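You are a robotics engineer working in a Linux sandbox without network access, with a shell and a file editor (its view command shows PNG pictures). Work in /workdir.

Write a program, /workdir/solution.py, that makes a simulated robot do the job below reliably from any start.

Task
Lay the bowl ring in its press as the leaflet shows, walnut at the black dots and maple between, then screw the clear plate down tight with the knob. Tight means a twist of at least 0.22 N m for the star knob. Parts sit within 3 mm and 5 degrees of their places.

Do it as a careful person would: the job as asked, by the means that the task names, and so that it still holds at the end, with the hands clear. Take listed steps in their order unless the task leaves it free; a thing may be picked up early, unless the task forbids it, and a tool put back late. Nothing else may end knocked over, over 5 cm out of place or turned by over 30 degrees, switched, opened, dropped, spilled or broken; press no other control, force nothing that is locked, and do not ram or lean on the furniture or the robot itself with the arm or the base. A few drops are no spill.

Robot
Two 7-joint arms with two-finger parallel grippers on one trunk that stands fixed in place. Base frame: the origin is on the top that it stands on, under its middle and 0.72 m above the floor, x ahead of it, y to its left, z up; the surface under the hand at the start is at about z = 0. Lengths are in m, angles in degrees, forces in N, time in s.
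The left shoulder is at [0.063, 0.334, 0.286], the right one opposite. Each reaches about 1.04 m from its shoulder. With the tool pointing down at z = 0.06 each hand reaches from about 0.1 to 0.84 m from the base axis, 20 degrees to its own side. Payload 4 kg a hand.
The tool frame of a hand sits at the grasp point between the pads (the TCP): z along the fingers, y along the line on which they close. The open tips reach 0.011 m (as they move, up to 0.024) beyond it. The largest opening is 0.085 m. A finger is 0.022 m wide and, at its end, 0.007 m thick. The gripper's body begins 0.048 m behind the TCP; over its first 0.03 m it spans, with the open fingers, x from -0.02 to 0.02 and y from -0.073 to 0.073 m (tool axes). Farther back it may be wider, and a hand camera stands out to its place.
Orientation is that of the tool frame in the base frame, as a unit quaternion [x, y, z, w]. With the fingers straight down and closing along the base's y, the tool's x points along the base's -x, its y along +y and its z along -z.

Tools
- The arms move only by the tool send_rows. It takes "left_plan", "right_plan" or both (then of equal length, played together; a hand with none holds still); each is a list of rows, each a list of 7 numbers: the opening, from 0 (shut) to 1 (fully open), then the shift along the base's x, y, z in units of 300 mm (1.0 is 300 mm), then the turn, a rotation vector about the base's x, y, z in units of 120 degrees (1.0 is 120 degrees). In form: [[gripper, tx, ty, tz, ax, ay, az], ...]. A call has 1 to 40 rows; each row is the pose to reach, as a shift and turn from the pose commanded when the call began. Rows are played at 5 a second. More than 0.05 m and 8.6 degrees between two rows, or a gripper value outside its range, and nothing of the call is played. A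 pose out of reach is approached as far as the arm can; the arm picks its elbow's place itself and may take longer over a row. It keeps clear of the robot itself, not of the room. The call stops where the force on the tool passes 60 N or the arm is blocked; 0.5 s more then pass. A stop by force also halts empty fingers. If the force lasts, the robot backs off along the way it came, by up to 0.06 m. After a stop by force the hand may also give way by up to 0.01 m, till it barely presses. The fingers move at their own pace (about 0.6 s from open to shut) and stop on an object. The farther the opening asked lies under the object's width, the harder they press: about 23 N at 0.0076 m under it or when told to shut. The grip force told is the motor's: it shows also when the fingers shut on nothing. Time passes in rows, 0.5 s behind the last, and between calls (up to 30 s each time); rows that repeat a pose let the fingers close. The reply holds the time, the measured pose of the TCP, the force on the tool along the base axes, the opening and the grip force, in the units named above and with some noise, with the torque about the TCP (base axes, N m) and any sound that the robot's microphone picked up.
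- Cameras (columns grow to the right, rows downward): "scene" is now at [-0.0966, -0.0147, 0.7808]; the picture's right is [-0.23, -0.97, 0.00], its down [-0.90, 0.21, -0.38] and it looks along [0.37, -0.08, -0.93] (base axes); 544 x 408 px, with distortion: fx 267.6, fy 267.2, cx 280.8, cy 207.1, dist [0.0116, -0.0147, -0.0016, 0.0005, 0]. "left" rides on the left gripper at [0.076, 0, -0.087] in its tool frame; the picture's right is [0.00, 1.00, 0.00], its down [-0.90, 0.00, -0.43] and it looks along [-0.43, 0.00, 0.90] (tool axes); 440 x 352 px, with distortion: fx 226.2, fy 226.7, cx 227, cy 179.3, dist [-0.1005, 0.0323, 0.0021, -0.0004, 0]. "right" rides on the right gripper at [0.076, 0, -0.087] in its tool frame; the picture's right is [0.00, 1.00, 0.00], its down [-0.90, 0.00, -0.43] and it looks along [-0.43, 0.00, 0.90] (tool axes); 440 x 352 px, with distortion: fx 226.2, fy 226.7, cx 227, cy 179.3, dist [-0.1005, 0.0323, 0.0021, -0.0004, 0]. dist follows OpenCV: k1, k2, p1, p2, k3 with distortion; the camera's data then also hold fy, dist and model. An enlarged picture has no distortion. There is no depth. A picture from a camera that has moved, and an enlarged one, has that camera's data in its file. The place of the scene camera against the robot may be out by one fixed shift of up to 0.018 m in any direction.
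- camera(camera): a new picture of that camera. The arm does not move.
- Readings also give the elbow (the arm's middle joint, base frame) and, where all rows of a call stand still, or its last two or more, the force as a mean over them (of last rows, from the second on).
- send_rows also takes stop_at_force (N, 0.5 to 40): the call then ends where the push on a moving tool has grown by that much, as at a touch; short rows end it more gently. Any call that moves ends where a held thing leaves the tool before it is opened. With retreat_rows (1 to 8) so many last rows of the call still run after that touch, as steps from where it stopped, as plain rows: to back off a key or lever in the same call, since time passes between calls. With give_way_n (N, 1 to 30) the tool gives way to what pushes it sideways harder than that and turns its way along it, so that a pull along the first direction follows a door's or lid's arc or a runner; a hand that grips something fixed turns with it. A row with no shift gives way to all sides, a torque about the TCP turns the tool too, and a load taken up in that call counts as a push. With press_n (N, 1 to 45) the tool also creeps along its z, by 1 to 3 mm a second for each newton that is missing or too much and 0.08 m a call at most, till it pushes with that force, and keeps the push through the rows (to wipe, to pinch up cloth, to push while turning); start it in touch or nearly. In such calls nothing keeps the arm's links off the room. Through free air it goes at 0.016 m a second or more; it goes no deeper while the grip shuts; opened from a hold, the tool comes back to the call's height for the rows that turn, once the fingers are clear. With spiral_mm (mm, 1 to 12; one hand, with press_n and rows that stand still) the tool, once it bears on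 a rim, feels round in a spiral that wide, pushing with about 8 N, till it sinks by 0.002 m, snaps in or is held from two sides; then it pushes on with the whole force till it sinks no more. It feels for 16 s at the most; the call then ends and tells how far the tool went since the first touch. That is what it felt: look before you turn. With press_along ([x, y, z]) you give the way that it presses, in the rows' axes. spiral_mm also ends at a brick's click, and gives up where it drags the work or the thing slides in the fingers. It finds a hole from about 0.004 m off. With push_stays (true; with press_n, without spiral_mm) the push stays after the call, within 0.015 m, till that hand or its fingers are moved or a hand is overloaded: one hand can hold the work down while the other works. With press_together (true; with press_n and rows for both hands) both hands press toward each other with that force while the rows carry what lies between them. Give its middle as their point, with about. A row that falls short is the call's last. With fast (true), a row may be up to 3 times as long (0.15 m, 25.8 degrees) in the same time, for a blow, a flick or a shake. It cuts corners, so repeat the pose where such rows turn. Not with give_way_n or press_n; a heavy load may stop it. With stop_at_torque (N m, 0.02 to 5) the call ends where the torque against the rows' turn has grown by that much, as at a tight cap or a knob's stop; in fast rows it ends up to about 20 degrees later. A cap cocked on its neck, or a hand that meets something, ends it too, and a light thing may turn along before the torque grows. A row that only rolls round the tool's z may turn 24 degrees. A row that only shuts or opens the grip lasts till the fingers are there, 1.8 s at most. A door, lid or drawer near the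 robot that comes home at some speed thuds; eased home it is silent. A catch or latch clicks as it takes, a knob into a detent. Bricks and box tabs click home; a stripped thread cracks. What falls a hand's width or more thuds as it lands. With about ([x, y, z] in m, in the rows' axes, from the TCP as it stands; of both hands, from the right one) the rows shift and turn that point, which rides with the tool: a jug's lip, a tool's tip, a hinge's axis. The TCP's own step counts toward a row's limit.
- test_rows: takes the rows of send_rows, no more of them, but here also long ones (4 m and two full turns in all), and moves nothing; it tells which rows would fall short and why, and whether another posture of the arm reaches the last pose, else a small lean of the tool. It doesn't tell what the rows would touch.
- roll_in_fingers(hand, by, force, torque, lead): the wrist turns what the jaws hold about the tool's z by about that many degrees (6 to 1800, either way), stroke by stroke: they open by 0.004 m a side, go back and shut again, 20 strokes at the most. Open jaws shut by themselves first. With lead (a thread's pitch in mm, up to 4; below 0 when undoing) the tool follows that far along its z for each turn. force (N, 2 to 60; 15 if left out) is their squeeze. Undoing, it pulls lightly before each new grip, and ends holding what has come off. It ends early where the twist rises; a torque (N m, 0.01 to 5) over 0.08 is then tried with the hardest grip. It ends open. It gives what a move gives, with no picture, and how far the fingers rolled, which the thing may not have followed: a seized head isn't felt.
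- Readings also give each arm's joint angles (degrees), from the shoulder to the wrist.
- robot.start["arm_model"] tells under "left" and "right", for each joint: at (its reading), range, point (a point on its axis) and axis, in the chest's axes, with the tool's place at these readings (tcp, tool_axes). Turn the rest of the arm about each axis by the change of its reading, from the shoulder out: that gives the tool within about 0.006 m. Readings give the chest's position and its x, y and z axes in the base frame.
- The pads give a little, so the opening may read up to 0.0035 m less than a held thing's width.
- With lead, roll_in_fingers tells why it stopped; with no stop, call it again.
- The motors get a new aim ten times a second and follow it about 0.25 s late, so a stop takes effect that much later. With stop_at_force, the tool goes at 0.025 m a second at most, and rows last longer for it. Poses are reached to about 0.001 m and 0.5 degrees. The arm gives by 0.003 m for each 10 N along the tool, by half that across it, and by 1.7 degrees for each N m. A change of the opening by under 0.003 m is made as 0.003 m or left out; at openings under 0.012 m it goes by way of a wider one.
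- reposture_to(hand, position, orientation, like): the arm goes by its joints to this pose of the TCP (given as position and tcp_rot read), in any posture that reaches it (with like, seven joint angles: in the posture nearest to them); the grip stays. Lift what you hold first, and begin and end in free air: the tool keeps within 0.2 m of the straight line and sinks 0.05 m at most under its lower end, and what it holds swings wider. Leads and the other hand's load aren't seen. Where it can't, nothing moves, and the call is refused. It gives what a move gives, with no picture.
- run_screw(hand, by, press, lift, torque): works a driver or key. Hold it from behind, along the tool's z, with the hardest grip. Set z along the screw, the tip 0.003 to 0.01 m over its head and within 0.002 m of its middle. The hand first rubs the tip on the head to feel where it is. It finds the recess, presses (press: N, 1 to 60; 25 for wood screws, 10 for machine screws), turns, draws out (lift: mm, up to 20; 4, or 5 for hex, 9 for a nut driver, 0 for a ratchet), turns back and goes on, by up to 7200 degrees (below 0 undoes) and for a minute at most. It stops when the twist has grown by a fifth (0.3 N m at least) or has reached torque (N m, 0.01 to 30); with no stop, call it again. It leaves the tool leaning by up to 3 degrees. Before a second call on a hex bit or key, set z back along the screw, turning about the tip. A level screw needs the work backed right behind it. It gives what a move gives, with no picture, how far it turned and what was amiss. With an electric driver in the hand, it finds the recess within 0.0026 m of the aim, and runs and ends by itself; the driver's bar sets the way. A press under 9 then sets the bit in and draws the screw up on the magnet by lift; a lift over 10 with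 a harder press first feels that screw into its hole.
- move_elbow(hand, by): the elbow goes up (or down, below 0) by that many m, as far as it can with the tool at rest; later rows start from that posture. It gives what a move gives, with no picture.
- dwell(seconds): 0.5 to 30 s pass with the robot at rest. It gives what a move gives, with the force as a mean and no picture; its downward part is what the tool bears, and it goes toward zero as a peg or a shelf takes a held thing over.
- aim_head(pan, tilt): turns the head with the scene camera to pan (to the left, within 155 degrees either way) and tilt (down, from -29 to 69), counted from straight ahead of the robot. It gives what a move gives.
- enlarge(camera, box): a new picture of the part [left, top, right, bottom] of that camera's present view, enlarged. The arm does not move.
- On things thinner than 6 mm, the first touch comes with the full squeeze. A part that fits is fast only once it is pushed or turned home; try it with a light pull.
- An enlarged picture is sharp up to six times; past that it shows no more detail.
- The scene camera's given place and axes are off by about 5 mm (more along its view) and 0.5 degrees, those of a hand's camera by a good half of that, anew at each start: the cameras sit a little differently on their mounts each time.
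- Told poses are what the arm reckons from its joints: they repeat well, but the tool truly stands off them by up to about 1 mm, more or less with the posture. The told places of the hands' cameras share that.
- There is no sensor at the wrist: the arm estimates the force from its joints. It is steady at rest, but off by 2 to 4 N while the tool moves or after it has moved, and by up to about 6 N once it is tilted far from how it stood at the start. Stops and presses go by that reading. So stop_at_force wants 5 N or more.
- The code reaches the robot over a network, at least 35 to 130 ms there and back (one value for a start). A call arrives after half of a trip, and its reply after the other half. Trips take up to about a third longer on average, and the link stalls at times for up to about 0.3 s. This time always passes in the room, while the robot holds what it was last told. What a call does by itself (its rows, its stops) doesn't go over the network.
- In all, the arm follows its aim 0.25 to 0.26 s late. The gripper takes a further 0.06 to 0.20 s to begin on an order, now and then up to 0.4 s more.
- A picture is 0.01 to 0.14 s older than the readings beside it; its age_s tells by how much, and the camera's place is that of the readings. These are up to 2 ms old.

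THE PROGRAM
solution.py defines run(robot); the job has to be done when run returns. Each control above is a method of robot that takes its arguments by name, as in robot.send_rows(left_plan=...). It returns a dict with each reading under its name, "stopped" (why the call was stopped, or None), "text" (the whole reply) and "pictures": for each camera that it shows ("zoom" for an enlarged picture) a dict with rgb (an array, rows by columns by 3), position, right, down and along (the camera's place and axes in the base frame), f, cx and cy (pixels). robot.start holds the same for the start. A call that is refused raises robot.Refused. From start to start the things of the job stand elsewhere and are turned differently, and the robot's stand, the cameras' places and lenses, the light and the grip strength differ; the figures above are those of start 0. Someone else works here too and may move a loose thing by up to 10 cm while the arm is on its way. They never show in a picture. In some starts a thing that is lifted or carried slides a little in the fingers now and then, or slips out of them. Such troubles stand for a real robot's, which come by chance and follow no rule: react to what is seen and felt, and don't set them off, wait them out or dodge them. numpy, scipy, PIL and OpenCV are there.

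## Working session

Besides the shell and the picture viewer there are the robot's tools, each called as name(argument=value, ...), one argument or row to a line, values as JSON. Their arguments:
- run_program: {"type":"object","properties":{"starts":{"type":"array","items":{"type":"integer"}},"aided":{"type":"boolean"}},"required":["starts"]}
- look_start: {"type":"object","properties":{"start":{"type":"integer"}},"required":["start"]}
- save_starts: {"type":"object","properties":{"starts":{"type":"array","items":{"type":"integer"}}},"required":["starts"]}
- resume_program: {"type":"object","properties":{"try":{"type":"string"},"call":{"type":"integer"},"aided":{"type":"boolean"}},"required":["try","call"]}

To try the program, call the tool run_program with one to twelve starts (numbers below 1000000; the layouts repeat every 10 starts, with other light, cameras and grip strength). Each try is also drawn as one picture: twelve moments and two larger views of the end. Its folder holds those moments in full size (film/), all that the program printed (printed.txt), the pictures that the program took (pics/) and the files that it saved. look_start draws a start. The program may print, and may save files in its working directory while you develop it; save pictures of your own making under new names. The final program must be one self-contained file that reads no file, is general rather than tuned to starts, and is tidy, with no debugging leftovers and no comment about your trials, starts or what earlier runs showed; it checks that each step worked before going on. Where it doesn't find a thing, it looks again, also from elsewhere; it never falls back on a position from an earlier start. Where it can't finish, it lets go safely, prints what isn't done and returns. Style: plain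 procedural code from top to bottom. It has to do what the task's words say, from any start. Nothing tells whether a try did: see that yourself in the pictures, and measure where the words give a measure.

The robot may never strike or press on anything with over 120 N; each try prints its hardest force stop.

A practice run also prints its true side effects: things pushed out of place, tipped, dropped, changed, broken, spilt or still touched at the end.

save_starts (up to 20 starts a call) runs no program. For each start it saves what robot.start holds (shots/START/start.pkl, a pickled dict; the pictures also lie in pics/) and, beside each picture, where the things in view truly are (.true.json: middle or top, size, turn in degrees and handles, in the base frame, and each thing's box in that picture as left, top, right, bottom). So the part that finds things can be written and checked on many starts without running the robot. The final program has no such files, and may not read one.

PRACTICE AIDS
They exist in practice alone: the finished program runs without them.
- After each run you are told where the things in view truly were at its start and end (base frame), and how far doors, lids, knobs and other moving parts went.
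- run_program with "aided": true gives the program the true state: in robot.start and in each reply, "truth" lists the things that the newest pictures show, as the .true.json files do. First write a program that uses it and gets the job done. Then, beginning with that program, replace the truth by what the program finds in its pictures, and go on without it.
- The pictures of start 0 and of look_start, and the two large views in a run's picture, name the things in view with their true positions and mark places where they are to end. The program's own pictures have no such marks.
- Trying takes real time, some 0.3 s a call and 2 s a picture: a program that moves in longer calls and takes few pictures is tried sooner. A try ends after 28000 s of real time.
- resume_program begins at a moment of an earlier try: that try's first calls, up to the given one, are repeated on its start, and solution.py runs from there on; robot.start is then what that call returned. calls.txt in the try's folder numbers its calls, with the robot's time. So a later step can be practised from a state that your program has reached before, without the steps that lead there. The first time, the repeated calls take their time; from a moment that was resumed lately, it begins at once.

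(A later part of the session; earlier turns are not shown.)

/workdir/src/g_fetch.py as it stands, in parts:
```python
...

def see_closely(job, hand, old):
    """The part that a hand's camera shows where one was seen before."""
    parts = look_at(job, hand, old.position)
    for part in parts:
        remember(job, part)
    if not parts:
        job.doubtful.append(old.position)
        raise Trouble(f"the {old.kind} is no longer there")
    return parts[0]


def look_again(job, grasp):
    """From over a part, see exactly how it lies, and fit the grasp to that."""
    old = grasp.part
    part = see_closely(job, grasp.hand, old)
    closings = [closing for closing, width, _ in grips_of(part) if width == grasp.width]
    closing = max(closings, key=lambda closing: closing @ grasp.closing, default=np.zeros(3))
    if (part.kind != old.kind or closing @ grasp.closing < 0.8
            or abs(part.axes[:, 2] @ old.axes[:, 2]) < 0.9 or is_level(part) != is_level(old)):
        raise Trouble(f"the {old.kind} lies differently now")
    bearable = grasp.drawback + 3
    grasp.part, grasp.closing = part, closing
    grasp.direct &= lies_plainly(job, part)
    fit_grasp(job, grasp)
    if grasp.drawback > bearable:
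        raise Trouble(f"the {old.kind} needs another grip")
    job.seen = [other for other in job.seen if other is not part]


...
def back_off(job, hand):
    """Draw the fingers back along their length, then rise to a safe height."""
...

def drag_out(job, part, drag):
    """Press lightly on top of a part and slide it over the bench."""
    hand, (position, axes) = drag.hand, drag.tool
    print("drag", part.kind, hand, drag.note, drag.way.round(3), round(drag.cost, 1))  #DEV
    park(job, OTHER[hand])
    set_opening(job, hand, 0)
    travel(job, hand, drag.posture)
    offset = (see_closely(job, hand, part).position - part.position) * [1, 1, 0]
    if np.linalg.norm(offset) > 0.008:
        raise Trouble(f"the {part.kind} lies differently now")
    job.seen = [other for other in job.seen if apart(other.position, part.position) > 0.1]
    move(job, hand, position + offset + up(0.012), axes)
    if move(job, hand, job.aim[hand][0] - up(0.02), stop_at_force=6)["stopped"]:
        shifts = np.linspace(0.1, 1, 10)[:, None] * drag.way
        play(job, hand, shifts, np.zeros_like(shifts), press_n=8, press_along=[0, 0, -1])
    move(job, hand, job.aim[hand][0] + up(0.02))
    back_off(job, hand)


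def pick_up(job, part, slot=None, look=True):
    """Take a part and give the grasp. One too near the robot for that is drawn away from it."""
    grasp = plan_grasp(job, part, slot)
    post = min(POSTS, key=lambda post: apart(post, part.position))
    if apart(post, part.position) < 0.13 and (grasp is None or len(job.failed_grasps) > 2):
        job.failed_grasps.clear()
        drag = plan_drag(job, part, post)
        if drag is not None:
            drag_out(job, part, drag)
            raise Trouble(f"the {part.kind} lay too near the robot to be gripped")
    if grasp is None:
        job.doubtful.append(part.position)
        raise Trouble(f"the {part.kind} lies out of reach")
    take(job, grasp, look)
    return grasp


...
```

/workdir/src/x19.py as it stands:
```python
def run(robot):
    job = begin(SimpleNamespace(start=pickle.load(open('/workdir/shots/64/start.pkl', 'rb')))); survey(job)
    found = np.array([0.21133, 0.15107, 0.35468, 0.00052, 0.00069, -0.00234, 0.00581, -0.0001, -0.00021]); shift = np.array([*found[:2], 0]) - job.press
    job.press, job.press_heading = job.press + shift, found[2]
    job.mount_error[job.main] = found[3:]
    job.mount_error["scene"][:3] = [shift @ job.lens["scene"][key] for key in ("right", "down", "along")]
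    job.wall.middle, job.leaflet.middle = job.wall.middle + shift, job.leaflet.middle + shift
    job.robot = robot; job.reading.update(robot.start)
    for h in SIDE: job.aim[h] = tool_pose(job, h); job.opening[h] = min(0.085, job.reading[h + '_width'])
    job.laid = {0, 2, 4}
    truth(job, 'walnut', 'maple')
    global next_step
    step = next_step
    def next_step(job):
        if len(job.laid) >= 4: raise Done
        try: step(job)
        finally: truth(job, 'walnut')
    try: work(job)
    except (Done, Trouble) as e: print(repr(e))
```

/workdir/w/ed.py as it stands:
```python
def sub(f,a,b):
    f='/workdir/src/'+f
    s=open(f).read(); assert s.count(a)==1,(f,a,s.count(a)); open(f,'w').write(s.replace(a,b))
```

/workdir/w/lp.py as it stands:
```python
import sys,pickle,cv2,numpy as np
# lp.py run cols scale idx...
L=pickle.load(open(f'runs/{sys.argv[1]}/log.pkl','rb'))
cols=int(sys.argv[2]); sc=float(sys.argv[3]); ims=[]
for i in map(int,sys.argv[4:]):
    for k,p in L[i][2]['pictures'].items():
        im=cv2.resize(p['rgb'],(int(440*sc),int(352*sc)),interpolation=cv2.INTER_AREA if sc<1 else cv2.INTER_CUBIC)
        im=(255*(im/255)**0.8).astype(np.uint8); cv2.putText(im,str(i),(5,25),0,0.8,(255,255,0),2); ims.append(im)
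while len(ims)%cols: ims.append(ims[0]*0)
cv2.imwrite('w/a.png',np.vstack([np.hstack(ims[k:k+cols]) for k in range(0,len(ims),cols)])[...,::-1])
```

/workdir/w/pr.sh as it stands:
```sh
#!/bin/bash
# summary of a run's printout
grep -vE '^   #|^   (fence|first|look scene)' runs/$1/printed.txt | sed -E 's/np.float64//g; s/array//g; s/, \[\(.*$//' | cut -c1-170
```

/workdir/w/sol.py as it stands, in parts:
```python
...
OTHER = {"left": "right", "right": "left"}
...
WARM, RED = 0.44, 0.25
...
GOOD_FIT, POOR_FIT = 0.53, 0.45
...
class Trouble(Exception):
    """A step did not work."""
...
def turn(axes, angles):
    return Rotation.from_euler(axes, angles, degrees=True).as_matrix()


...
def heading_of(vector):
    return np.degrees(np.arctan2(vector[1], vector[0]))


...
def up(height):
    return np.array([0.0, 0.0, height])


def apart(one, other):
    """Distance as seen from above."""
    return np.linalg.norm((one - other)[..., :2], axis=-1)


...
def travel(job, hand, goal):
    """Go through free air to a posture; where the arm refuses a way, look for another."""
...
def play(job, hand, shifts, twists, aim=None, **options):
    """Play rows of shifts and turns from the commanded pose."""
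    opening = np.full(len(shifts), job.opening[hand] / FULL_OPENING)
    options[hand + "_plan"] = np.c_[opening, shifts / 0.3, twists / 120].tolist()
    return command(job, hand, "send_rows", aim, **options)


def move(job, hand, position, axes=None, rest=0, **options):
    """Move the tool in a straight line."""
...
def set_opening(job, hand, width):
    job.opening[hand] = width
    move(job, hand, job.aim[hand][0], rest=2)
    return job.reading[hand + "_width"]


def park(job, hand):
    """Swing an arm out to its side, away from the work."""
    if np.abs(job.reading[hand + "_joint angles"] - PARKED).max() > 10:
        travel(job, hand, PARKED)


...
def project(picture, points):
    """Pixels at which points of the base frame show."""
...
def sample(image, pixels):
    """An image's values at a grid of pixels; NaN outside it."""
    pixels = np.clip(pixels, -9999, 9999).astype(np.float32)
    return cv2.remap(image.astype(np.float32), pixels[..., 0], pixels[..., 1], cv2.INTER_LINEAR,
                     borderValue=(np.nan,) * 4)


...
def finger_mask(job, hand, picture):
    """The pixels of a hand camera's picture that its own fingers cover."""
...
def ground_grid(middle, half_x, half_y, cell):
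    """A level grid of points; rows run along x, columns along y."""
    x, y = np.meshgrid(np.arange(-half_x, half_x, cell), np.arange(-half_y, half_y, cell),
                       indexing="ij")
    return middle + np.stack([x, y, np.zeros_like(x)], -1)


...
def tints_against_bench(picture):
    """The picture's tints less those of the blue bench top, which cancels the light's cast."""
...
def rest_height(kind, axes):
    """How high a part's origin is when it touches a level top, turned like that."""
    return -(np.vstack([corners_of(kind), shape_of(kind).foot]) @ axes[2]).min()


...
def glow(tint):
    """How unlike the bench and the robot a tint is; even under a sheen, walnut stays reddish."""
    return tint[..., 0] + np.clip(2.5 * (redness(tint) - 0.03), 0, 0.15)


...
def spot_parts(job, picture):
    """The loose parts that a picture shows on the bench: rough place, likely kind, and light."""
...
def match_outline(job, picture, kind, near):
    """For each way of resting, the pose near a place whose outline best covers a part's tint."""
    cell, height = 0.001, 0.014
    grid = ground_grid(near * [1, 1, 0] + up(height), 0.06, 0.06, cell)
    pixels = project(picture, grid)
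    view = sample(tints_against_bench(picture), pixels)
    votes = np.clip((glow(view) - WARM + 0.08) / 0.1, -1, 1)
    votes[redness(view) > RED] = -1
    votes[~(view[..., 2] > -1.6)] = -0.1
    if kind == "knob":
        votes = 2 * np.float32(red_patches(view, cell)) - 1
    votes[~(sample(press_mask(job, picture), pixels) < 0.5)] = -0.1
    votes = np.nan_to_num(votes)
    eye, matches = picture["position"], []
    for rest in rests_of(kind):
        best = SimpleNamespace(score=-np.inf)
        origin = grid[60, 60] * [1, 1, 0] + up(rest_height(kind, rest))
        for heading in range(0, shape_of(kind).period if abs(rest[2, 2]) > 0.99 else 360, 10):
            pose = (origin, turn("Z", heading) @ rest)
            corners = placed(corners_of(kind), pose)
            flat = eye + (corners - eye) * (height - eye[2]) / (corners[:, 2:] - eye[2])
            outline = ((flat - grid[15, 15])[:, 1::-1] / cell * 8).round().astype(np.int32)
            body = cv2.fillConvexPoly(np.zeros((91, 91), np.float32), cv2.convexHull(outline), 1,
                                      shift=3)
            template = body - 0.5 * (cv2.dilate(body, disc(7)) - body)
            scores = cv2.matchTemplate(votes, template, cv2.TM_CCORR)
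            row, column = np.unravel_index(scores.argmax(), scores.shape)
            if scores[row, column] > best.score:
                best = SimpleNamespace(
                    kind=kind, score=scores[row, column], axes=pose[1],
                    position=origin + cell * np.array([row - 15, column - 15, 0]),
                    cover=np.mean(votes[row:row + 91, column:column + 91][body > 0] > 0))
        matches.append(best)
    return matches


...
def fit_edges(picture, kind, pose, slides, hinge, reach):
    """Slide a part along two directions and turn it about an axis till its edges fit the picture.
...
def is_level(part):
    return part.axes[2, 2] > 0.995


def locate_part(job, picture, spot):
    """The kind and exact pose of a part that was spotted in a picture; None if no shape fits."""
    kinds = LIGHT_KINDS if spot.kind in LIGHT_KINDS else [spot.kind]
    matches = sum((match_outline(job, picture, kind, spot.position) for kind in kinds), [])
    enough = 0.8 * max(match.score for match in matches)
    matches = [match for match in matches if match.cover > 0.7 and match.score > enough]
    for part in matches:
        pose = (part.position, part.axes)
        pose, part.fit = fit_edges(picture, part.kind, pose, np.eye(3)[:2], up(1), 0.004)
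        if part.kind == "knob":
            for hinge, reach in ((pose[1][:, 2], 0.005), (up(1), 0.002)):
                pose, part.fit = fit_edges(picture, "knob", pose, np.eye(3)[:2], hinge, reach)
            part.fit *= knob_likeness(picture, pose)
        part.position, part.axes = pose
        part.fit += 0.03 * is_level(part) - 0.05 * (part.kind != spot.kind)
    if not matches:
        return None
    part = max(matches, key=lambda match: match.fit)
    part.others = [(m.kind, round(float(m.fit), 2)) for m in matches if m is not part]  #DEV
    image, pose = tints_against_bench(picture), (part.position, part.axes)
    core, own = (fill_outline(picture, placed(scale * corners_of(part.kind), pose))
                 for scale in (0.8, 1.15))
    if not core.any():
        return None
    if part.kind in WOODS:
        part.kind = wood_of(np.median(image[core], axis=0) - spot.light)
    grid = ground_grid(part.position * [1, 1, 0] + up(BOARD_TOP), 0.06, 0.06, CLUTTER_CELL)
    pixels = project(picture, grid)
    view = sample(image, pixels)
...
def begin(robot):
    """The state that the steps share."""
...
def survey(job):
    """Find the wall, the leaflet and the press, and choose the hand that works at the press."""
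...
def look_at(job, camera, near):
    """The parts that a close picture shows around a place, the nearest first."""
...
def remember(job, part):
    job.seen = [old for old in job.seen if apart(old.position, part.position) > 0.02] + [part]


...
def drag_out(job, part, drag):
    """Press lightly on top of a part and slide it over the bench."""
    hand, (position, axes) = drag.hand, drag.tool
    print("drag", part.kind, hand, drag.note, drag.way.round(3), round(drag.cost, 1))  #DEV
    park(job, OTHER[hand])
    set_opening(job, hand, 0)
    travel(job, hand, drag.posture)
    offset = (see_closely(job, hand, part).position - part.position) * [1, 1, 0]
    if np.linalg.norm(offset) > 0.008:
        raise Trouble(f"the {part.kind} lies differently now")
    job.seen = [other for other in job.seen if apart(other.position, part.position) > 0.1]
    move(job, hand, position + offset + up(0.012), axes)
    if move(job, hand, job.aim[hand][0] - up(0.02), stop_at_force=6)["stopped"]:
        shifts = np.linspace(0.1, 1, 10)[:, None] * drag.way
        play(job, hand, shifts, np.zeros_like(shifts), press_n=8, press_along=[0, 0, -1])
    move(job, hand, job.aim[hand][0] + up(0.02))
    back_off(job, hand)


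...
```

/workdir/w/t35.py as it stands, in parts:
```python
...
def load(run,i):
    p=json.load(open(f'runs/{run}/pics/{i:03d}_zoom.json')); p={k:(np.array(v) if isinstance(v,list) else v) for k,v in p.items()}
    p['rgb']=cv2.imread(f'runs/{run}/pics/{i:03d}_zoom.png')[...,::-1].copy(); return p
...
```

```bash
cd /workdir; w/pr.sh 051_start64 | grep -v '^>>' | head -30; echo; grep -nE '^drag|^grasp|^Mishap' runs/050_start64/printed.txt | head -20; cut -c1-200 runs/050_start64/printed.txt | sed -E 's/np.float64//g; s/array//g' | sed -n 2,60p
```

```text
drag walnut left (0, -39, 0) [-0.015 -0.043  0.   ] 7.1
   look left maple [0.035 0.229] None
   look left walnut [0.089 0.263] ('walnut', ([0.094 , 0.2602, 0.011 ]), (61.7), ([0., 0., 1.]), (0.65)
   look left maple [0.099 0.412] None
Mishap: the walnut lies differently now.
drag walnut left (0, -39, 0) [-0.025 -0.037  0.   ] 6.4
   look left maple [0.035 0.229] None
   look left walnut [0.09  0.262] ('walnut', ([0.094, 0.26 , 0.011]), (62.0), ([0., 0., 1.]), (0.66)
   look left maple [0.099 0.412] None
Mishap: the walnut lay too near the robot to be gripped.
drag walnut right (0, -26, 15) [-0.018 -0.041  0.   ] 7.2
   look right maple [0.033 0.235] None
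   look right walnut [0.071 0.242] ('walnut', ([0.0732, 0.2412, 0.011 ]), (62.5), ([0., 0., 1.]), (0.69)
Mishap: the walnut lay too near the robot to be gripped.
grasp walnut right 26 [ 0.48  0.88 -0.  ] 0.052 False 0.0 12.8
   look right maple [0.032 0.239] None
   look right walnut [0.06  0.211] ('walnut', ([0.0617, 0.2096, 0.011 ]), (62.4), ([0., 0., 1.]), (0.77), [])
   set aside at [0.21  0.32  0.011] [-0. -0.  1.]
grasp walnut right 0 [ 0.89 -0.46  0.  ] 0.028 True 0.0 1.8
   look right walnut [0.211 0.319] ('walnut', ([0.2113, 0.3192, 0.011 ]), (54.6), ([0., 0., 1.]), (0.7)
   look right maple [0.299 0.351] None
   depth 0.0027
   depth 0.0068
Done()
real 186

23:drag walnut left (0.004, -39, 0) [ 0.001 -0.045  0.   ] 12.8
31:Mishap: the walnut is no longer there.
141:Mishap: no loose walnut is in sight.
194:drag walnut left (0.004, -39, 0) [ 0.001 -0.045  0.   ] 10.8
202:Mishap: the walnut is no longer there.
232:drag walnut left (0, 52, 0) [ 0.003 -0.045  0.   ] 10.8
238:Mishap: the walnut is no longer there.
311:drag walnut left (0, 52, 0) [ 0.002 -0.045  0.   ] 9.7
316:Mishap: the walnut is no longer there.
346:drag walnut left (0, 52, 0) [ 0.003 -0.045  0.   ] 10.0
352:Mishap: the walnut is no longer there.
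386:drag walnut left (0, 52, 0) [ 0.003 -0.045  0.   ] 10.3
392:Mishap: the walnut is no longer there.
466:drag walnut left (0, 52, 0) [ 0.002 -0.045  0.   ] 10.0
471:Mishap: the walnut is no longer there.
501:drag walnut left (0, 52, 0) [ 0.003 -0.045  0.   ] 10.5
507:Mishap: the walnut is no longer there.
537:drag walnut left (0, 52, 0) [ 0.003 -0.045  0.   ] 10.3
543:Mishap: the walnut is no longer there.
574:drag walnut left (0, 52, 0) [ 0.003 -0.045  0.   ] 11.2
   #1 camera 
   #2 enlarge 
   look scene maple [0.03  0.244] ('maple', ([0.0313, 0.242 , 0.011 ]), (-257.1), ([0., 0., 1.]), (0.66), [('maple', 0.37), ('maple', 0.41)])
   look scene walnut [0.061 0.271] None
   #3 enlarge 
   look scene maple [0.03  0.244] None
   look scene walnut [0.061 0.271] ('walnut', ([0.0611, 0.268 , 0.011 ]), (-20.3), ([0., 0., 1.]), (0.63), [('walnut', 0.38)])
   #4 enlarge 
   look scene maple [ 0.206 -0.064] ('maple', ([ 0.2064, -0.0619,  0.011 ]), (-150.0), ([0., 0., 1.]), (0.65), [('maple', 0.46)])
   #5 enlarge 
   look scene maple [0.298 0.36 ] ('maple', ([0.3007, 0.3609, 0.011 ]), (-240.3), ([0., 0., 1.]), (0.64), [('maple', 0.36)])
   look scene plate [0.325 0.485] None
   #6 enlarge 
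   look scene plate [0.325 0.485] ('plate', ([0.3224, 0.4818, 0.019 ]), (-89.3), ([0., 0., 1.]), (0.68), [('maple', 0.27)])
   #7 enlarge 
   look scene knob [0.35  0.033] ('knob', ([0.3478, 0.0324, 0.0165]), (-87.7), ([0., 0., 1.]), (0.63), [('knob', 0.35), ('knob', 0.55), ('knob', 0.53), ('knob', 0.55)])
   #8 enlarge 
   look scene walnut [0.526 0.63 ] None
   look scene walnut [0.565 0.617] None
   #9 enlarge 
   look scene maple [0.661 0.427] ('maple', ([0.6744, 0.4261, 0.014 ]), (82.0), ([-1.,  0.,  0.]), (0.43), [('maple', 0.37), ('maple', 0.28), ('maple', 0.4)])
drag walnut left (0.004, -39, 0) [ 0.001 -0.045  0.   ] 12.8
   #10 send_ 449.9s l [0.0604, 0.6919, 0.268] [-1.4, -0.7, 0.1] 0.0 31.1 [-90, 10, 0, 103, 0, 67, 0]
   #11 repos 455.9s l [0.2591, 0.3972, 0.2455] [-0.3, -0.5, 0.7] 0.0 31.6 [26, -13, 36, 128, 9, 63, 1]
   #12 repos 459.4s l [0.0626, 0.1946, 0.1255] [1.6, 2.1, -0.2] 0.0 31.1 [88, 29, 0, 127, 0, 62, 0]
   #13 enlarge 
   look left maple [0.035 0.231] None
   look left walnut [0.062 0.266] ('walnut', ([0.0541, 0.2511, 0.014 ]), (-161.4), ([ 1., -0.,  0.]), (0.37), [('walnut', 0.34), ('walnut', 0.33), ('walnut', 0.32)])
>> truth ('walnut segment', [0.26, 0.151, 0.029], 'yaw', -89.0, 'tilt', 0, [0.018, 0.04]) ('walnut segment', [0.211, 0.2, 0.029], 'yaw', 0.0, 'tilt', 0, [0.018, 0.04]) ('walnut segment', [0.063, 0.265
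Mishap: the walnut is no longer there.
   #14 repos 465.5s l [0.3949, 0.3624, 0.247] [-0.2, -0.3, -0.9] 0.0 31.5 [-12, 8, -7, 109, 1, 62, 1]
   #15 repos 469.6s l [0.0595, 0.6929, 0.2678] [-0.9, -0.2, 0.2] 0.0 31.3 [-87, 10, 3, 102, -1, 67, 1]
   #16 camera 
   #17 enlarge 
   look scene maple [0.661 0.427] ('maple', ([0.6744, 0.4261, 0.014 ]), (82.0), ([-1.,  0.,  0.]), (0.43), [('maple', 0.37), ('maple', 0.28), ('maple', 0.4)])
   #18 send_ 472.0s l [0.0599, 0.6928, 0.2677] [-0.8, -0.2, 0.2] 0.0848 0.2 [-87, 10, 3, 102, -1, 67, 1]
   #19 repos 474.4s l [0.2002, 0.5193, 0.2396] [-1.1, -1.1, 0.2] 0.0848 0.0 [-53, -5, 0, 124, 0, 60, 23]
   #20 camera 
   #21 enlarge 
   look left maple [0.095 0.422] ('maple', ([0.0945, 0.42  , 0.011 ]), (52.0), ([0., 0., 1.]), (0.77), [('maple', 0.42), ('maple', 0.42)])
   #22 send_ 476.2s l [0.2001, 0.5198, 0.2399] [-1.3, -1.5, 0.5] 0.0848 0.1 [-53, -5, 0, 124, 0, 60, 23]
   #23 repos 480.3s l [0.1999, 0.3007, 0.2399] [-0.4, -0.3, 0.2] 0.0848 0.1 [10, -19, 0, 134, 0, 65, -40]
   #24 camera 
   #25 enlarge 
   look left maple [0.034 0.238] None
   look left walnut [0.063 0.262] ('walnut', ([0.0468, 0.2433, 0.011 ]), (49.9), ([0., 0., 1.]), (0.39), [('walnut', 0.38), ('walnut', 0.36), ('walnut', 0.32)])
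   #26 send_ 482.1s l [0.2001, 0.3007, 0.2399] [-0.4, -0.3, 0.2] 0.0848 0.0 [10, -19, 0, 134, 0, 65, -40]
   #27 repos 488.7s l [-0.0498, 0.4995, 0.2403] [-0.4, -0.9, -0.8] 0.0848 0.0 [-117, -10, 5, 128, 0, 61, 32]
   #28 camera 
   #29 send_ 490.1s l [-0.0497, 0.4996, 0.2403] [-0.4, -0.9, -0.9] 0.0848 0.1 [-117, -10, 5, 128, 0, 61, 32]
   #30 repos 495.0s l [0.3619, 0.4854, 0.3273] [-0.1, -0.2, 0.2] 0.0848 0.0 [-32, -2, -7, 106, 3, 65, 98]
   #31 repos 496.7s l [0.4199, 0.45, 0.2397] [-0.5, 0.1, 1.5] 0.0848 0.0 [-20, 13, -2, 103, 0, 62, 107]
   #32 camera 
   #33 send_ 498.1s l [0.4198, 0.4503, 0.24] [-0.4, 0.1, 1.4] 0.0848 0.1 [-20, 13, -2, 103, 0, 62, 107]
   #34 repos 499.6s l [0.4481, 0.2572, 0.3232] [0.1, -0.4, 0.6] 0.0848 0.0 [-6, 1, -15, 104, -2, 58, 99]
   #35 repos 505.2s l [-0.0002, 0.1299, 0.24] [-0.4, -1.2, 0.1] 0.0848 0.0 [103, -9, -2, 127, 0, 61, 164]
   #36 camera 
   #37 enlarge 
   look left maple [0.049 0.255] ('maple', ([0.0349, 0.2419, 0.011 ]), (-257.1), ([0., 0., 1.]), (0.76), [('maple', 0.45), ('maple', 0.41)])
```

```bash
cd /workdir; python3 w/lp.py 050_start64 3 1.2 531 532 536
```

```text
(no output)
```

View /workdir/w/a.png

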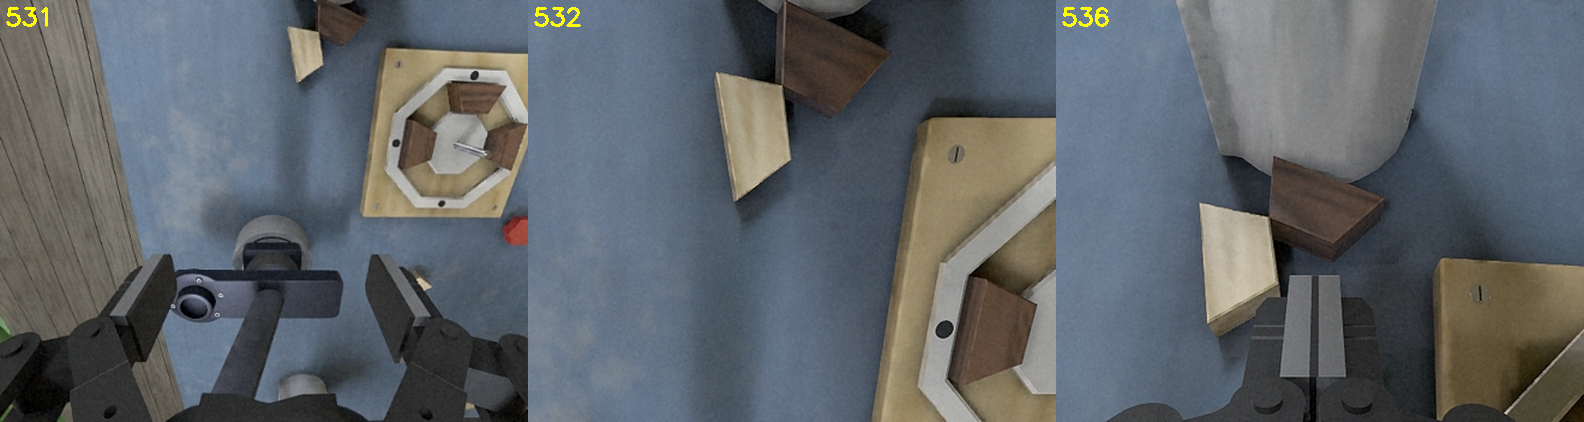

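```bash
cd /workdir; cp w/sol.py w/sol_old.py; python3 - <<'E'
import sys; sys.path.insert(0,'w')
from ed import sub
sub('e_parts.py','''    """For each way of resting, the pose near a place whose outline best covers a part's tint."""
''','''    """Poses near a place whose outlines cover a part's tint, ranked for each way of resting."""
''')
sub('e_parts.py','''        best = SimpleNamespace(score=-np.inf)
        origin = grid[60, 60] * [1, 1, 0] + up(rest_height(kind, rest))
''','''        origin, found = grid[60, 60] * [1, 1, 0] + up(rest_height(kind, rest)), []
''')
sub('e_parts.py','''            if scores[row, column] > best.score:
                best = SimpleNamespace(
                    kind=kind, score=scores[row, column], axes=pose[1],
                    position=origin + cell * np.array([row - 15, column - 15, 0]),
                    cover=np.mean(votes[row:row + 91, column:column + 91][body > 0] > 0))
        matches.append(best)
    return matches
''','''            found.append(SimpleNamespace(
                kind=kind, score=scores[row, column], axes=pose[1],
                position=origin + cell * np.array([row - 15, column - 15, 0]),
                cover=np.mean(votes[row:row + 91, column:column + 91][body > 0] > 0)))
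        for rank, match in enumerate(sorted(found, key=lambda match: -match.score)[:10]):
            match.rank = rank
            matches.append(match)
    return matches
''')
sub('e_parts.py','''    """The kind and exact pose of a part that was spotted in a picture; None if no shape fits."""
''','''    """The kind and exact pose of a part that was spotted in a picture; None if no shape fits.

    Where parts touch, the best outline may straddle them, so lesser ones are tried after it.
    """
''')
sub('e_parts.py','''    matches = [match for match in matches if match.cover > 0.7 and match.score > enough]
    for part in matches:
        pose = (part.position, part.axes)
''','''    matches, fitted = [match for match in matches if match.cover > 0.7 and match.score > enough], []
    for part in sorted(matches, key=lambda match: (match.rank, -match.score))[:16]:
        if part.rank > 0 and any(match.fit > GOOD_FIT for match in fitted):
            break
        pose = (part.position, part.axes)
''')
sub('e_parts.py','''        part.fit += 0.03 * is_level(part) - 0.05 * (part.kind != spot.kind)
    if not matches:
        return None
    part = max(matches, key=lambda match: match.fit)
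    part.others = [(m.kind, round(float(m.fit), 2)) for m in matches if m is not part]  #DEV
''','''        part.fit += 0.03 * is_level(part) - 0.05 * (part.kind != spot.kind)
        fitted.append(part)
    if not fitted:
        return None
    part = max(fitted, key=lambda match: match.fit)
    part.others = [(m.kind, round(float(m.fit), 2)) for m in fitted if m is not part]  #DEV
''')
sub('g_fetch.py','''    set_opening(job, hand, 0)
    travel(job, hand, drag.posture)
''','''    set_opening(job, hand, 0.05)
    travel(job, hand, drag.posture)
''')
sub('g_fetch.py','''    move(job, hand, position + offset + up(0.012), axes)
''','''    set_opening(job, hand, 0)
    move(job, hand, position + offset + up(0.012), axes)
''')
E
cat src/[a-k]_*.py > w/sol.py; cat w/t31.py
cat > w/t43.py <<'E'
import sys,pickle,time,importlib; sys.path.insert(0,'w')
import numpy as np
L=pickle.load(open('runs/050_start64/log.pkl','rb'))
for name in sys.argv[1:]:
    S=importlib.import_module(name)
    job=S.begin(S.SimpleNamespace(start=pickle.load(open('shots/64/start.pkl','rb')))); S.survey(job); job.press=np.array([0.2113,0.151,0]); job.press_heading=0.3
    for i in (2,3,8,9,13,25,37,520,532):
        r=L[i][2]; p=dict(r['pictures']['zoom']); cam=L[i][1]['camera']
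        if cam!='scene':
            j=max(k for k in range(i) if cam+'_width' in L[k][2]); job.reading.update(L[j][2]); p['fingers']=S.finger_mask(job,cam,p)
        for sp in S.spot_parts(job,p):
            t=time.time(); part=S.locate_part(job,p,sp)
            print(name,i,cam,sp.kind,sp.position[:2].round(3),part and (part.kind,part.position.round(3),round(S.heading_of(part.axes[:,0])-90),round(float(part.fit),2),len(part.others)),round(time.time()-t,1))
E
python3 w/t43.py sol_old sol
```

```text
# t31.py base run [pattern]: redo the looks of a run with the present code
import sys,pickle,re,io,contextlib; sys.path.insert(0,'w')
import sol
from sol import *
base,run_=sys.argv[1:3]; pat=sys.argv[3] if len(sys.argv)>3 else 'knob'
L0=pickle.load(open(f'runs/{base}/log.pkl','rb'))
line=[l for l in open(f'runs/{base}/printed.txt') if l.startswith('calibrated')][0]; found=np.array(eval(line[line.index('['):line.index(']')+1]))
job=begin(SimpleNamespace(start=L0[0][2])); survey(job); del L0
shift=np.array([*found[:2],0])-job.press; job.press,job.press_heading=job.press+shift,found[2]
job.mount_error[job.main]=found[3:]; job.mount_error["scene"][:3]=[shift@job.lens["scene"][k] for k in ("right","down","along")]
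job.wall.middle,job.leaflet.middle=job.wall.middle+shift,job.leaflet.middle+shift
L=pickle.load(open(f'runs/{run_}/log.pkl','rb')); lines=open(f'runs/{run_}/printed.txt').read().split('\n')
for k,l in enumerate(lines):
    m=re.match(r'\s+look (\w+) (\w+) \[(.*?)\]',l)
    if m and re.search(pat,m[2]):
        j=k
        while 'enlarge' not in lines[j]: j-=1
        i=int(lines[j].split()[0][1:]); cam=m[1]; near=np.array([*map(float,m[3].split()),0.014])
        for e in L[:i+1]: job.reading.update({a:b for a,b in e[2].items() if a!='pictures'})
        pic=remounted(L[i][2]['pictures']['zoom'],job.mount_error[cam])
        if cam!='scene': pic['fingers']=finger_mask(job,cam,pic)
        sol.take_picture=lambda *a: pic
        o=io.StringIO()
        with contextlib.redirect_stdout(o): look_at(job,cam,near)
        f=lambda s: re.sub(r"np.float64|array|'knob', |[()\[\]]",'',s.split(']',1)[1])[:130]
        new=[x for x in o.getvalue().split('\n') if x and 'None' not in x]
        print(i,cam,'old',f(l)); print('          new',*[f(x) for x in new])
sol_old 2 scene maple [0.035 0.228] ('maple', array([0.036, 0.227, 0.011]), -257, 0.66, 2) 0.3
sol_old 2 scene walnut [0.065 0.256] ('walnut', array([0.066, 0.253, 0.011]), -20, 0.62, 1) 0.2
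sol_old 3 scene maple [0.035 0.228] ('maple', array([0.036, 0.227, 0.011]), -257, 0.66, 2) 0.3
sol_old 3 scene walnut [0.065 0.256] ('walnut', array([0.066, 0.253, 0.011]), -20, 0.63, 1) 0.2
sol_old 8 scene walnut [0.531 0.615] ('walnut', array([0.544, 0.618, 0.011]), -202, 0.4, 2) 0.3
sol_old 8 scene walnut [0.569 0.602] ('walnut', array([0.553, 0.614, 0.011]), -22, 0.4, 2) 0.3
sol_old 9 scene maple [0.665 0.411] ('maple', array([0.679, 0.411, 0.014]), 82, 0.43, 3) 0.3
sol_old 13 left maple [0.035 0.231] ('maple', array([0.035, 0.233, 0.011]), -257, 0.76, 3) 0.3
sol_old 13 left walnut [0.062 0.266] ('walnut', array([0.054, 0.251, 0.014]), -161, 0.37, 3) 0.3
sol_old 25 left maple [0.034 0.238] ('maple', array([0.038, 0.24 , 0.011]), -258, 0.67, 3) 0.3
sol_old 25 left walnut [0.063 0.262] ('walnut', array([0.047, 0.243, 0.011]), 50, 0.39, 3) 0.3
sol_old 37 left maple [0.049 0.255] ('maple', array([0.035, 0.242, 0.011]), -257, 0.76, 2) 0.2
sol_old 520 left maple [0.035 0.238] ('maple', array([0.039, 0.24 , 0.011]), -258, 0.67, 3) 0.3
sol_old 520 left walnut [0.063 0.262] ('walnut', array([0.047, 0.243, 0.011]), 51, 0.39, 3) 0.3
sol_old 532 left maple [0.049 0.256] ('walnut', array([0.064, 0.268, 0.011]), -20, 0.66, 3) 0.3
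sol 2 scene maple [0.035 0.228] ('maple', array([0.036, 0.227, 0.011]), -257, 0.66, 2) 0.3
sol 2 scene walnut [0.065 0.256] ('walnut', array([0.066, 0.253, 0.011]), -20, 0.62, 1) 0.2
sol 3 scene maple [0.035 0.228] ('maple', array([0.036, 0.227, 0.011]), -257, 0.66, 2) 0.3
sol 3 scene walnut [0.065 0.256] ('walnut', array([0.066, 0.253, 0.011]), -20, 0.63, 1) 0.2
sol 8 scene walnut [0.531 0.615] ('walnut', array([0.544, 0.618, 0.011]), -202, 0.4, 15) 0.8
sol 8 scene walnut [0.569 0.602] ('walnut', array([0.559, 0.612, 0.011]), -202, 0.4, 15) 0.8
sol 9 scene maple [0.665 0.411] ('maple', array([0.679, 0.411, 0.014]), 82, 0.43, 15) 0.8
sol 13 left maple [0.035 0.231] ('maple', array([0.035, 0.233, 0.011]), -257, 0.76, 3) 0.3
sol 13 left walnut [0.062 0.266] ('walnut', array([0.056, 0.254, 0.011]), -126, 0.4, 15) 0.7
sol 25 left maple [0.034 0.238] ('maple', array([0.038, 0.24 , 0.011]), -258, 0.67, 3) 0.3
sol 25 left walnut [0.063 0.262] ('walnut', array([0.06 , 0.254, 0.011]), -138, 0.42, 15) 0.7
sol 37 left maple [0.049 0.255] ('maple', array([0.035, 0.242, 0.011]), -257, 0.76, 2) 0.3
sol 520 left maple [0.035 0.238] ('maple', array([0.039, 0.24 , 0.011]), -258, 0.67, 3) 0.3
sol 520 left walnut [0.063 0.262] ('walnut', array([0.061, 0.254, 0.011]), -138, 0.43, 15) 0.8
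sol 532 left maple [0.049 0.256] ('walnut', array([0.064, 0.268, 0.011]), -20, 0.66, 3) 0.3
```

```bash
cd /workdir; cat > w/t44.py <<'E'
import sys,pickle,time,importlib; sys.path.insert(0,'w')
import numpy as np,cv2
import sol as S
from sol import *
L=pickle.load(open('runs/050_start64/log.pkl','rb'))
job=S.begin(S.SimpleNamespace(start=pickle.load(open('shots/64/start.pkl','rb')))); S.survey(job); job.press=np.array([0.2113,0.151,0]); job.press_heading=0.3
rows=[]
for i in (13,25):
    p=dict(L[i][2]['pictures']['zoom']); near=np.array([0.062,0.265,0])
    grid=ground_grid(near+up(0.014),0.06,0.06,0.001); px=project(p,grid); view=sample(tints_against_bench(p),px)
    votes=np.nan_to_num(np.clip((glow(view)-WARM+0.08)/0.1,-1,1)); votes[~(view[...,2]>-1.6)]=-0.1
    f=lambda a: cv2.resize(a,(352,352),interpolation=cv2.INTER_NEAREST)
    rows.append(np.hstack([p['rgb'][:352,:440],f(np.nan_to_num(sample(p['rgb'],px)).astype(np.uint8)),f(np.dstack([np.uint8(127+127*votes)]*3))]))
    M=match_outline(job,p,'walnut',near)
    print([(m.rank,m.position[:2].round(3).tolist(),round(heading_of(m.axes[:,0])-90),round(float(m.score)),round(float(m.cover),2)) for m in M[:10]])
    pose,fit=fit_edges(p,'walnut',(np.array([0.063,0.265,0.011]),turn('Z',70)),np.eye(3)[:2],up(1),0.004); print(pose[0],fit)
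cv2.imwrite('w/a.png',np.vstack(rows)[...,::-1])
E
python3 w/t44.py
```

```text
Traceback (most recent call last):
  File "/workdir/w/t44.py", line 13, in <module>
    rows.append(np.hstack([p['rgb'][:352,:440],f(np.nan_to_num(sample(p['rgb'],px)).astype(np.uint8)),f(np.dstack([np.uint8(127+127*votes)]*3))]))
                ~~~~~~~~~^^^^^^^^^^^^^^^^^^^^^^^^^^^^^^^^^^^^^^^^^^^^^^^^^^^^^^^^^^^^^^^^^^^^^^^^^^^^^^^^^^^^^^^^^^^^^^^^^^^^^^^^^^^^^^^^^^^^^^^^
ValueError: all the input array dimensions except for the concatenation axis must match exactly, but along dimension 0, the array at index 0 has size 351 and the array at index 1 has size 352
```

View /workdir/w/a.png

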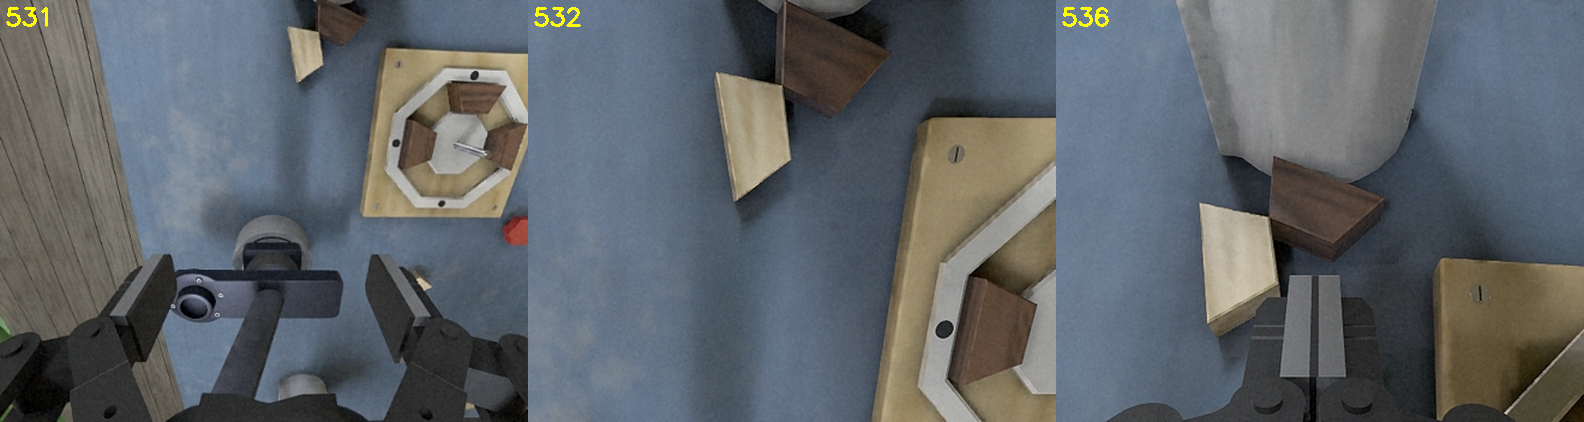

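```bash
cd /workdir; sed -i "s/p\['rgb'\]\[:352,:440\]/cv2.resize(p['rgb'],(440,352))/" w/t44.py; python3 w/t44.py
```

```text
[(0, [0.047, 0.25], 40, 1948, 0.83), (1, [0.047, 0.25], 50, 1921, 0.83), (2, [0.047, 0.25], 30, 1882, 0.82), (3, [0.054, 0.259], -180, 1858, 0.77), (4, [0.063, 0.258], -20, 1851, 0.73), (5, [0.051, 0.256], -130, 1848, 0.83), (6, [0.051, 0.257], -140, 1846, 0.82), (7, [0.056, 0.261], -170, 1842, 0.76), (8, [0.057, 0.26], -190, 1840, 0.76), (9, [0.052, 0.257], -160, 1836, 0.78)]
[0.064   0.25876 0.011  ] 0.5541964285652843
[(0, [0.047, 0.251], -120, 1601, 0.95), (1, [0.05, 0.25], 60, 1600, 0.95), (2, [0.056, 0.254], -130, 1596, 0.95), (3, [0.049, 0.252], 50, 1591, 0.96), (4, [0.047, 0.253], -110, 1565, 0.92), (5, [0.056, 0.257], 70, 1548, 0.94), (6, [0.049, 0.253], 40, 1543, 0.97), (7, [0.057, 0.257], -140, 1538, 0.97), (8, [0.059, 0.26], 80, 1523, 0.92), (9, [0.062, 0.262], 90, 1512, 0.91)]
[0.06676 0.26516 0.011  ] 0.5544687025140796
```

View /workdir/w/a.png

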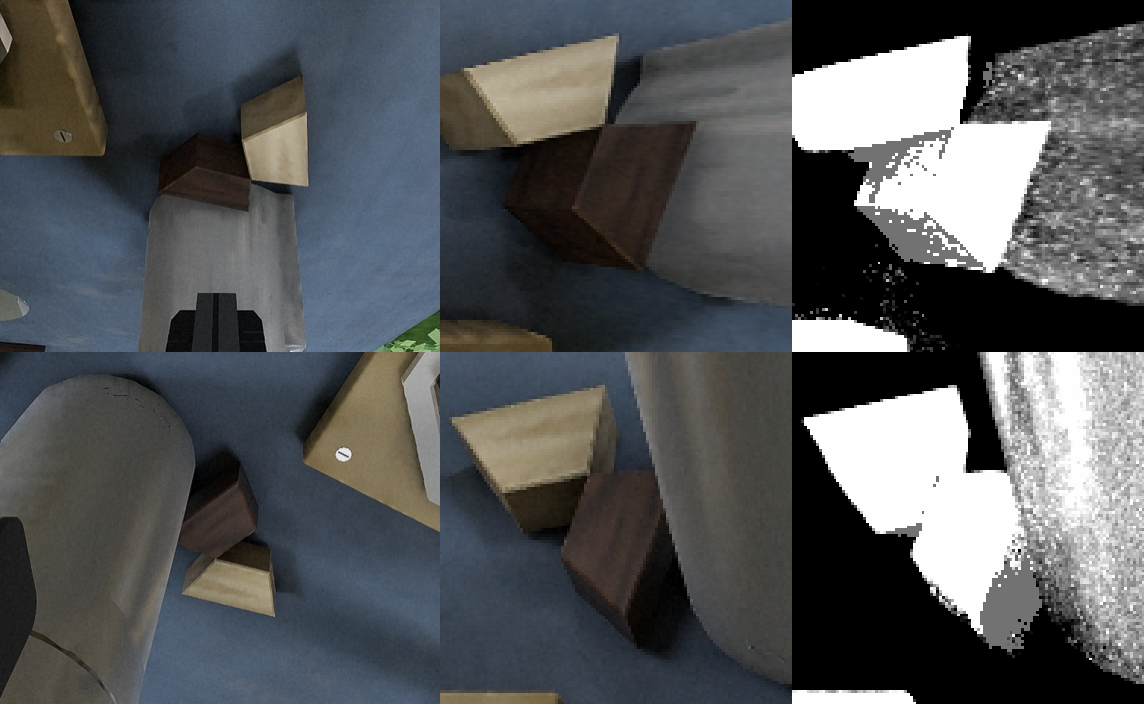

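```bash
cd /workdir; python3 - <<'E'
import sys; sys.path.insert(0,'w')
from ed import sub
sub('e_parts.py','''        for rank, match in enumerate(sorted(found, key=lambda match: -match.score)[:10]):
            match.rank = rank
''','''        peaks = [match for k, match in enumerate(found)
                 if match.score >= max(found[k - 1].score, found[(k + 1) % len(found)].score)]
        for rank, match in enumerate(sorted(peaks, key=lambda match: -match.score)[:4]):
            match.rank = rank
''')
sub('e_parts.py','''    for part in sorted(matches, key=lambda match: (match.rank, -match.score))[:16]:
''','''    for part in sorted(matches, key=lambda match: match.rank):
''')
sub('e_parts.py','''        fitted.append(part)
''','''        if part.rank == 0 or part.fit > GOOD_FIT:
            fitted.append(part)
''')
sub('g_fetch.py','''def see_closely(job, hand, old):
    """The part that a hand's camera shows where one was seen before."""
    parts = look_at(job, hand, old.position)
    for part in parts:
        remember(job, part)
    if not parts:
        job.doubtful.append(old.position)
        raise Trouble(f"the {old.kind} is no longer there")
    return parts[0]


def look_again(job, grasp):
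    """From over a part, see exactly how it lies, and fit the grasp to that."""
    old = grasp.part
    part = see_closely(job, grasp.hand, old)
''','''def look_again(job, grasp):
    """From over a part, see exactly how it lies, and fit the grasp to that."""
    old = grasp.part
    parts = look_at(job, grasp.hand, old.position)
    for part in parts:
        remember(job, part)
    if not parts:
        job.doubtful.append(old.position)
        raise Trouble(f"the {old.kind} is no longer there")
    part = parts[0]
''')
s=open('/workdir/src/g_fetch.py').read()
a=s.index("def drag_out"); b=s.index("def pick_up")
s=s[:a]+'''def drag_out(job, drag):
    """Feel for the top of a part, press lightly on it and slide it over the bench."""
    hand, (position, axes) = drag.hand, drag.tool
    print("drag", hand, drag.note, drag.way.round(3), round(drag.cost, 1))  #DEV
    job.seen = [part for part in job.seen if apart(part.position, position) > 0.1]
    park(job, OTHER[hand])
    set_opening(job, hand, 0)
    travel(job, hand, drag.posture)
    move(job, hand, position + up(0.012), axes, stop_at_force=8)
    if move(job, hand, job.aim[hand][0] - up(0.02), stop_at_force=6)["stopped"]:
        shifts = np.linspace(0.1, 1, 10)[:, None] * drag.way
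        play(job, hand, shifts, np.zeros_like(shifts), press_n=8, press_along=[0, 0, -1])
    move(job, hand, job.aim[hand][0] + up(0.02))
    back_off(job, hand)


'''+s[b:]
s=s.replace("drag_out(job, part, drag)","drag_out(job, drag)")
open('/workdir/src/g_fetch.py','w').write(s)
E
w/build.sh src/x19.py; python3 w/t43.py sol; sed -n '/^def pick_up/,/^def fetch/p' src/g_fetch.py
```

```text
sol 2 scene maple [0.035 0.228] ('maple', array([0.036, 0.227, 0.011]), -257, 0.66, 2) 0.3
sol 2 scene walnut [0.065 0.256] ('walnut', array([0.066, 0.253, 0.011]), -20, 0.62, 1) 0.2
sol 3 scene maple [0.035 0.228] ('maple', array([0.036, 0.227, 0.011]), -257, 0.66, 2) 0.3
sol 3 scene walnut [0.065 0.256] ('walnut', array([0.066, 0.253, 0.011]), -20, 0.63, 1) 0.2
sol 8 scene walnut [0.531 0.615] ('walnut', array([0.544, 0.618, 0.011]), -202, 0.4, 2) 0.4
sol 8 scene walnut [0.569 0.602] ('walnut', array([0.553, 0.614, 0.011]), -22, 0.4, 2) 0.4
sol 9 scene maple [0.665 0.411] ('maple', array([0.679, 0.411, 0.014]), 82, 0.43, 3) 0.8
sol 13 left maple [0.035 0.231] ('maple', array([0.035, 0.233, 0.011]), -257, 0.76, 3) 0.3
sol 13 left walnut [0.062 0.266] ('walnut', array([0.064, 0.258, 0.011]), -20, 0.63, 4) 0.7
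sol 25 left maple [0.034 0.238] ('maple', array([0.038, 0.24 , 0.011]), -258, 0.67, 3) 0.3
sol 25 left walnut [0.063 0.262] ('walnut', array([0.047, 0.243, 0.011]), 50, 0.39, 3) 0.8
sol 37 left maple [0.049 0.255] ('maple', array([0.035, 0.242, 0.011]), -257, 0.76, 2) 0.3
sol 520 left maple [0.035 0.238] ('maple', array([0.039, 0.24 , 0.011]), -258, 0.67, 3) 0.3
sol 520 left walnut [0.063 0.262] ('walnut', array([0.067, 0.265, 0.011]), -20, 0.59, 4) 0.5
sol 532 left maple [0.049 0.256] ('walnut', array([0.064, 0.268, 0.011]), -20, 0.66, 3) 0.3
def pick_up(job, part, slot=None, look=True):
    """Take a part and give the grasp. One too near the robot for that is drawn away from it."""
    grasp = plan_grasp(job, part, slot)
    post = min(POSTS, key=lambda post: apart(post, part.position))
    if apart(post, part.position) < 0.13 and (grasp is None or len(job.failed_grasps) > 2):
        job.failed_grasps.clear()
        drag = plan_drag(job, part, post)
        if drag is not None:
            drag_out(job, drag)
            raise Trouble(f"the {part.kind} lay too near the robot to be gripped")
    if grasp is None:
        job.doubtful.append(part.position)
        raise Trouble(f"the {part.kind} lies out of reach")
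    take(job, grasp, look)
    return grasp


def fetch(job, kind, slot=None):
```

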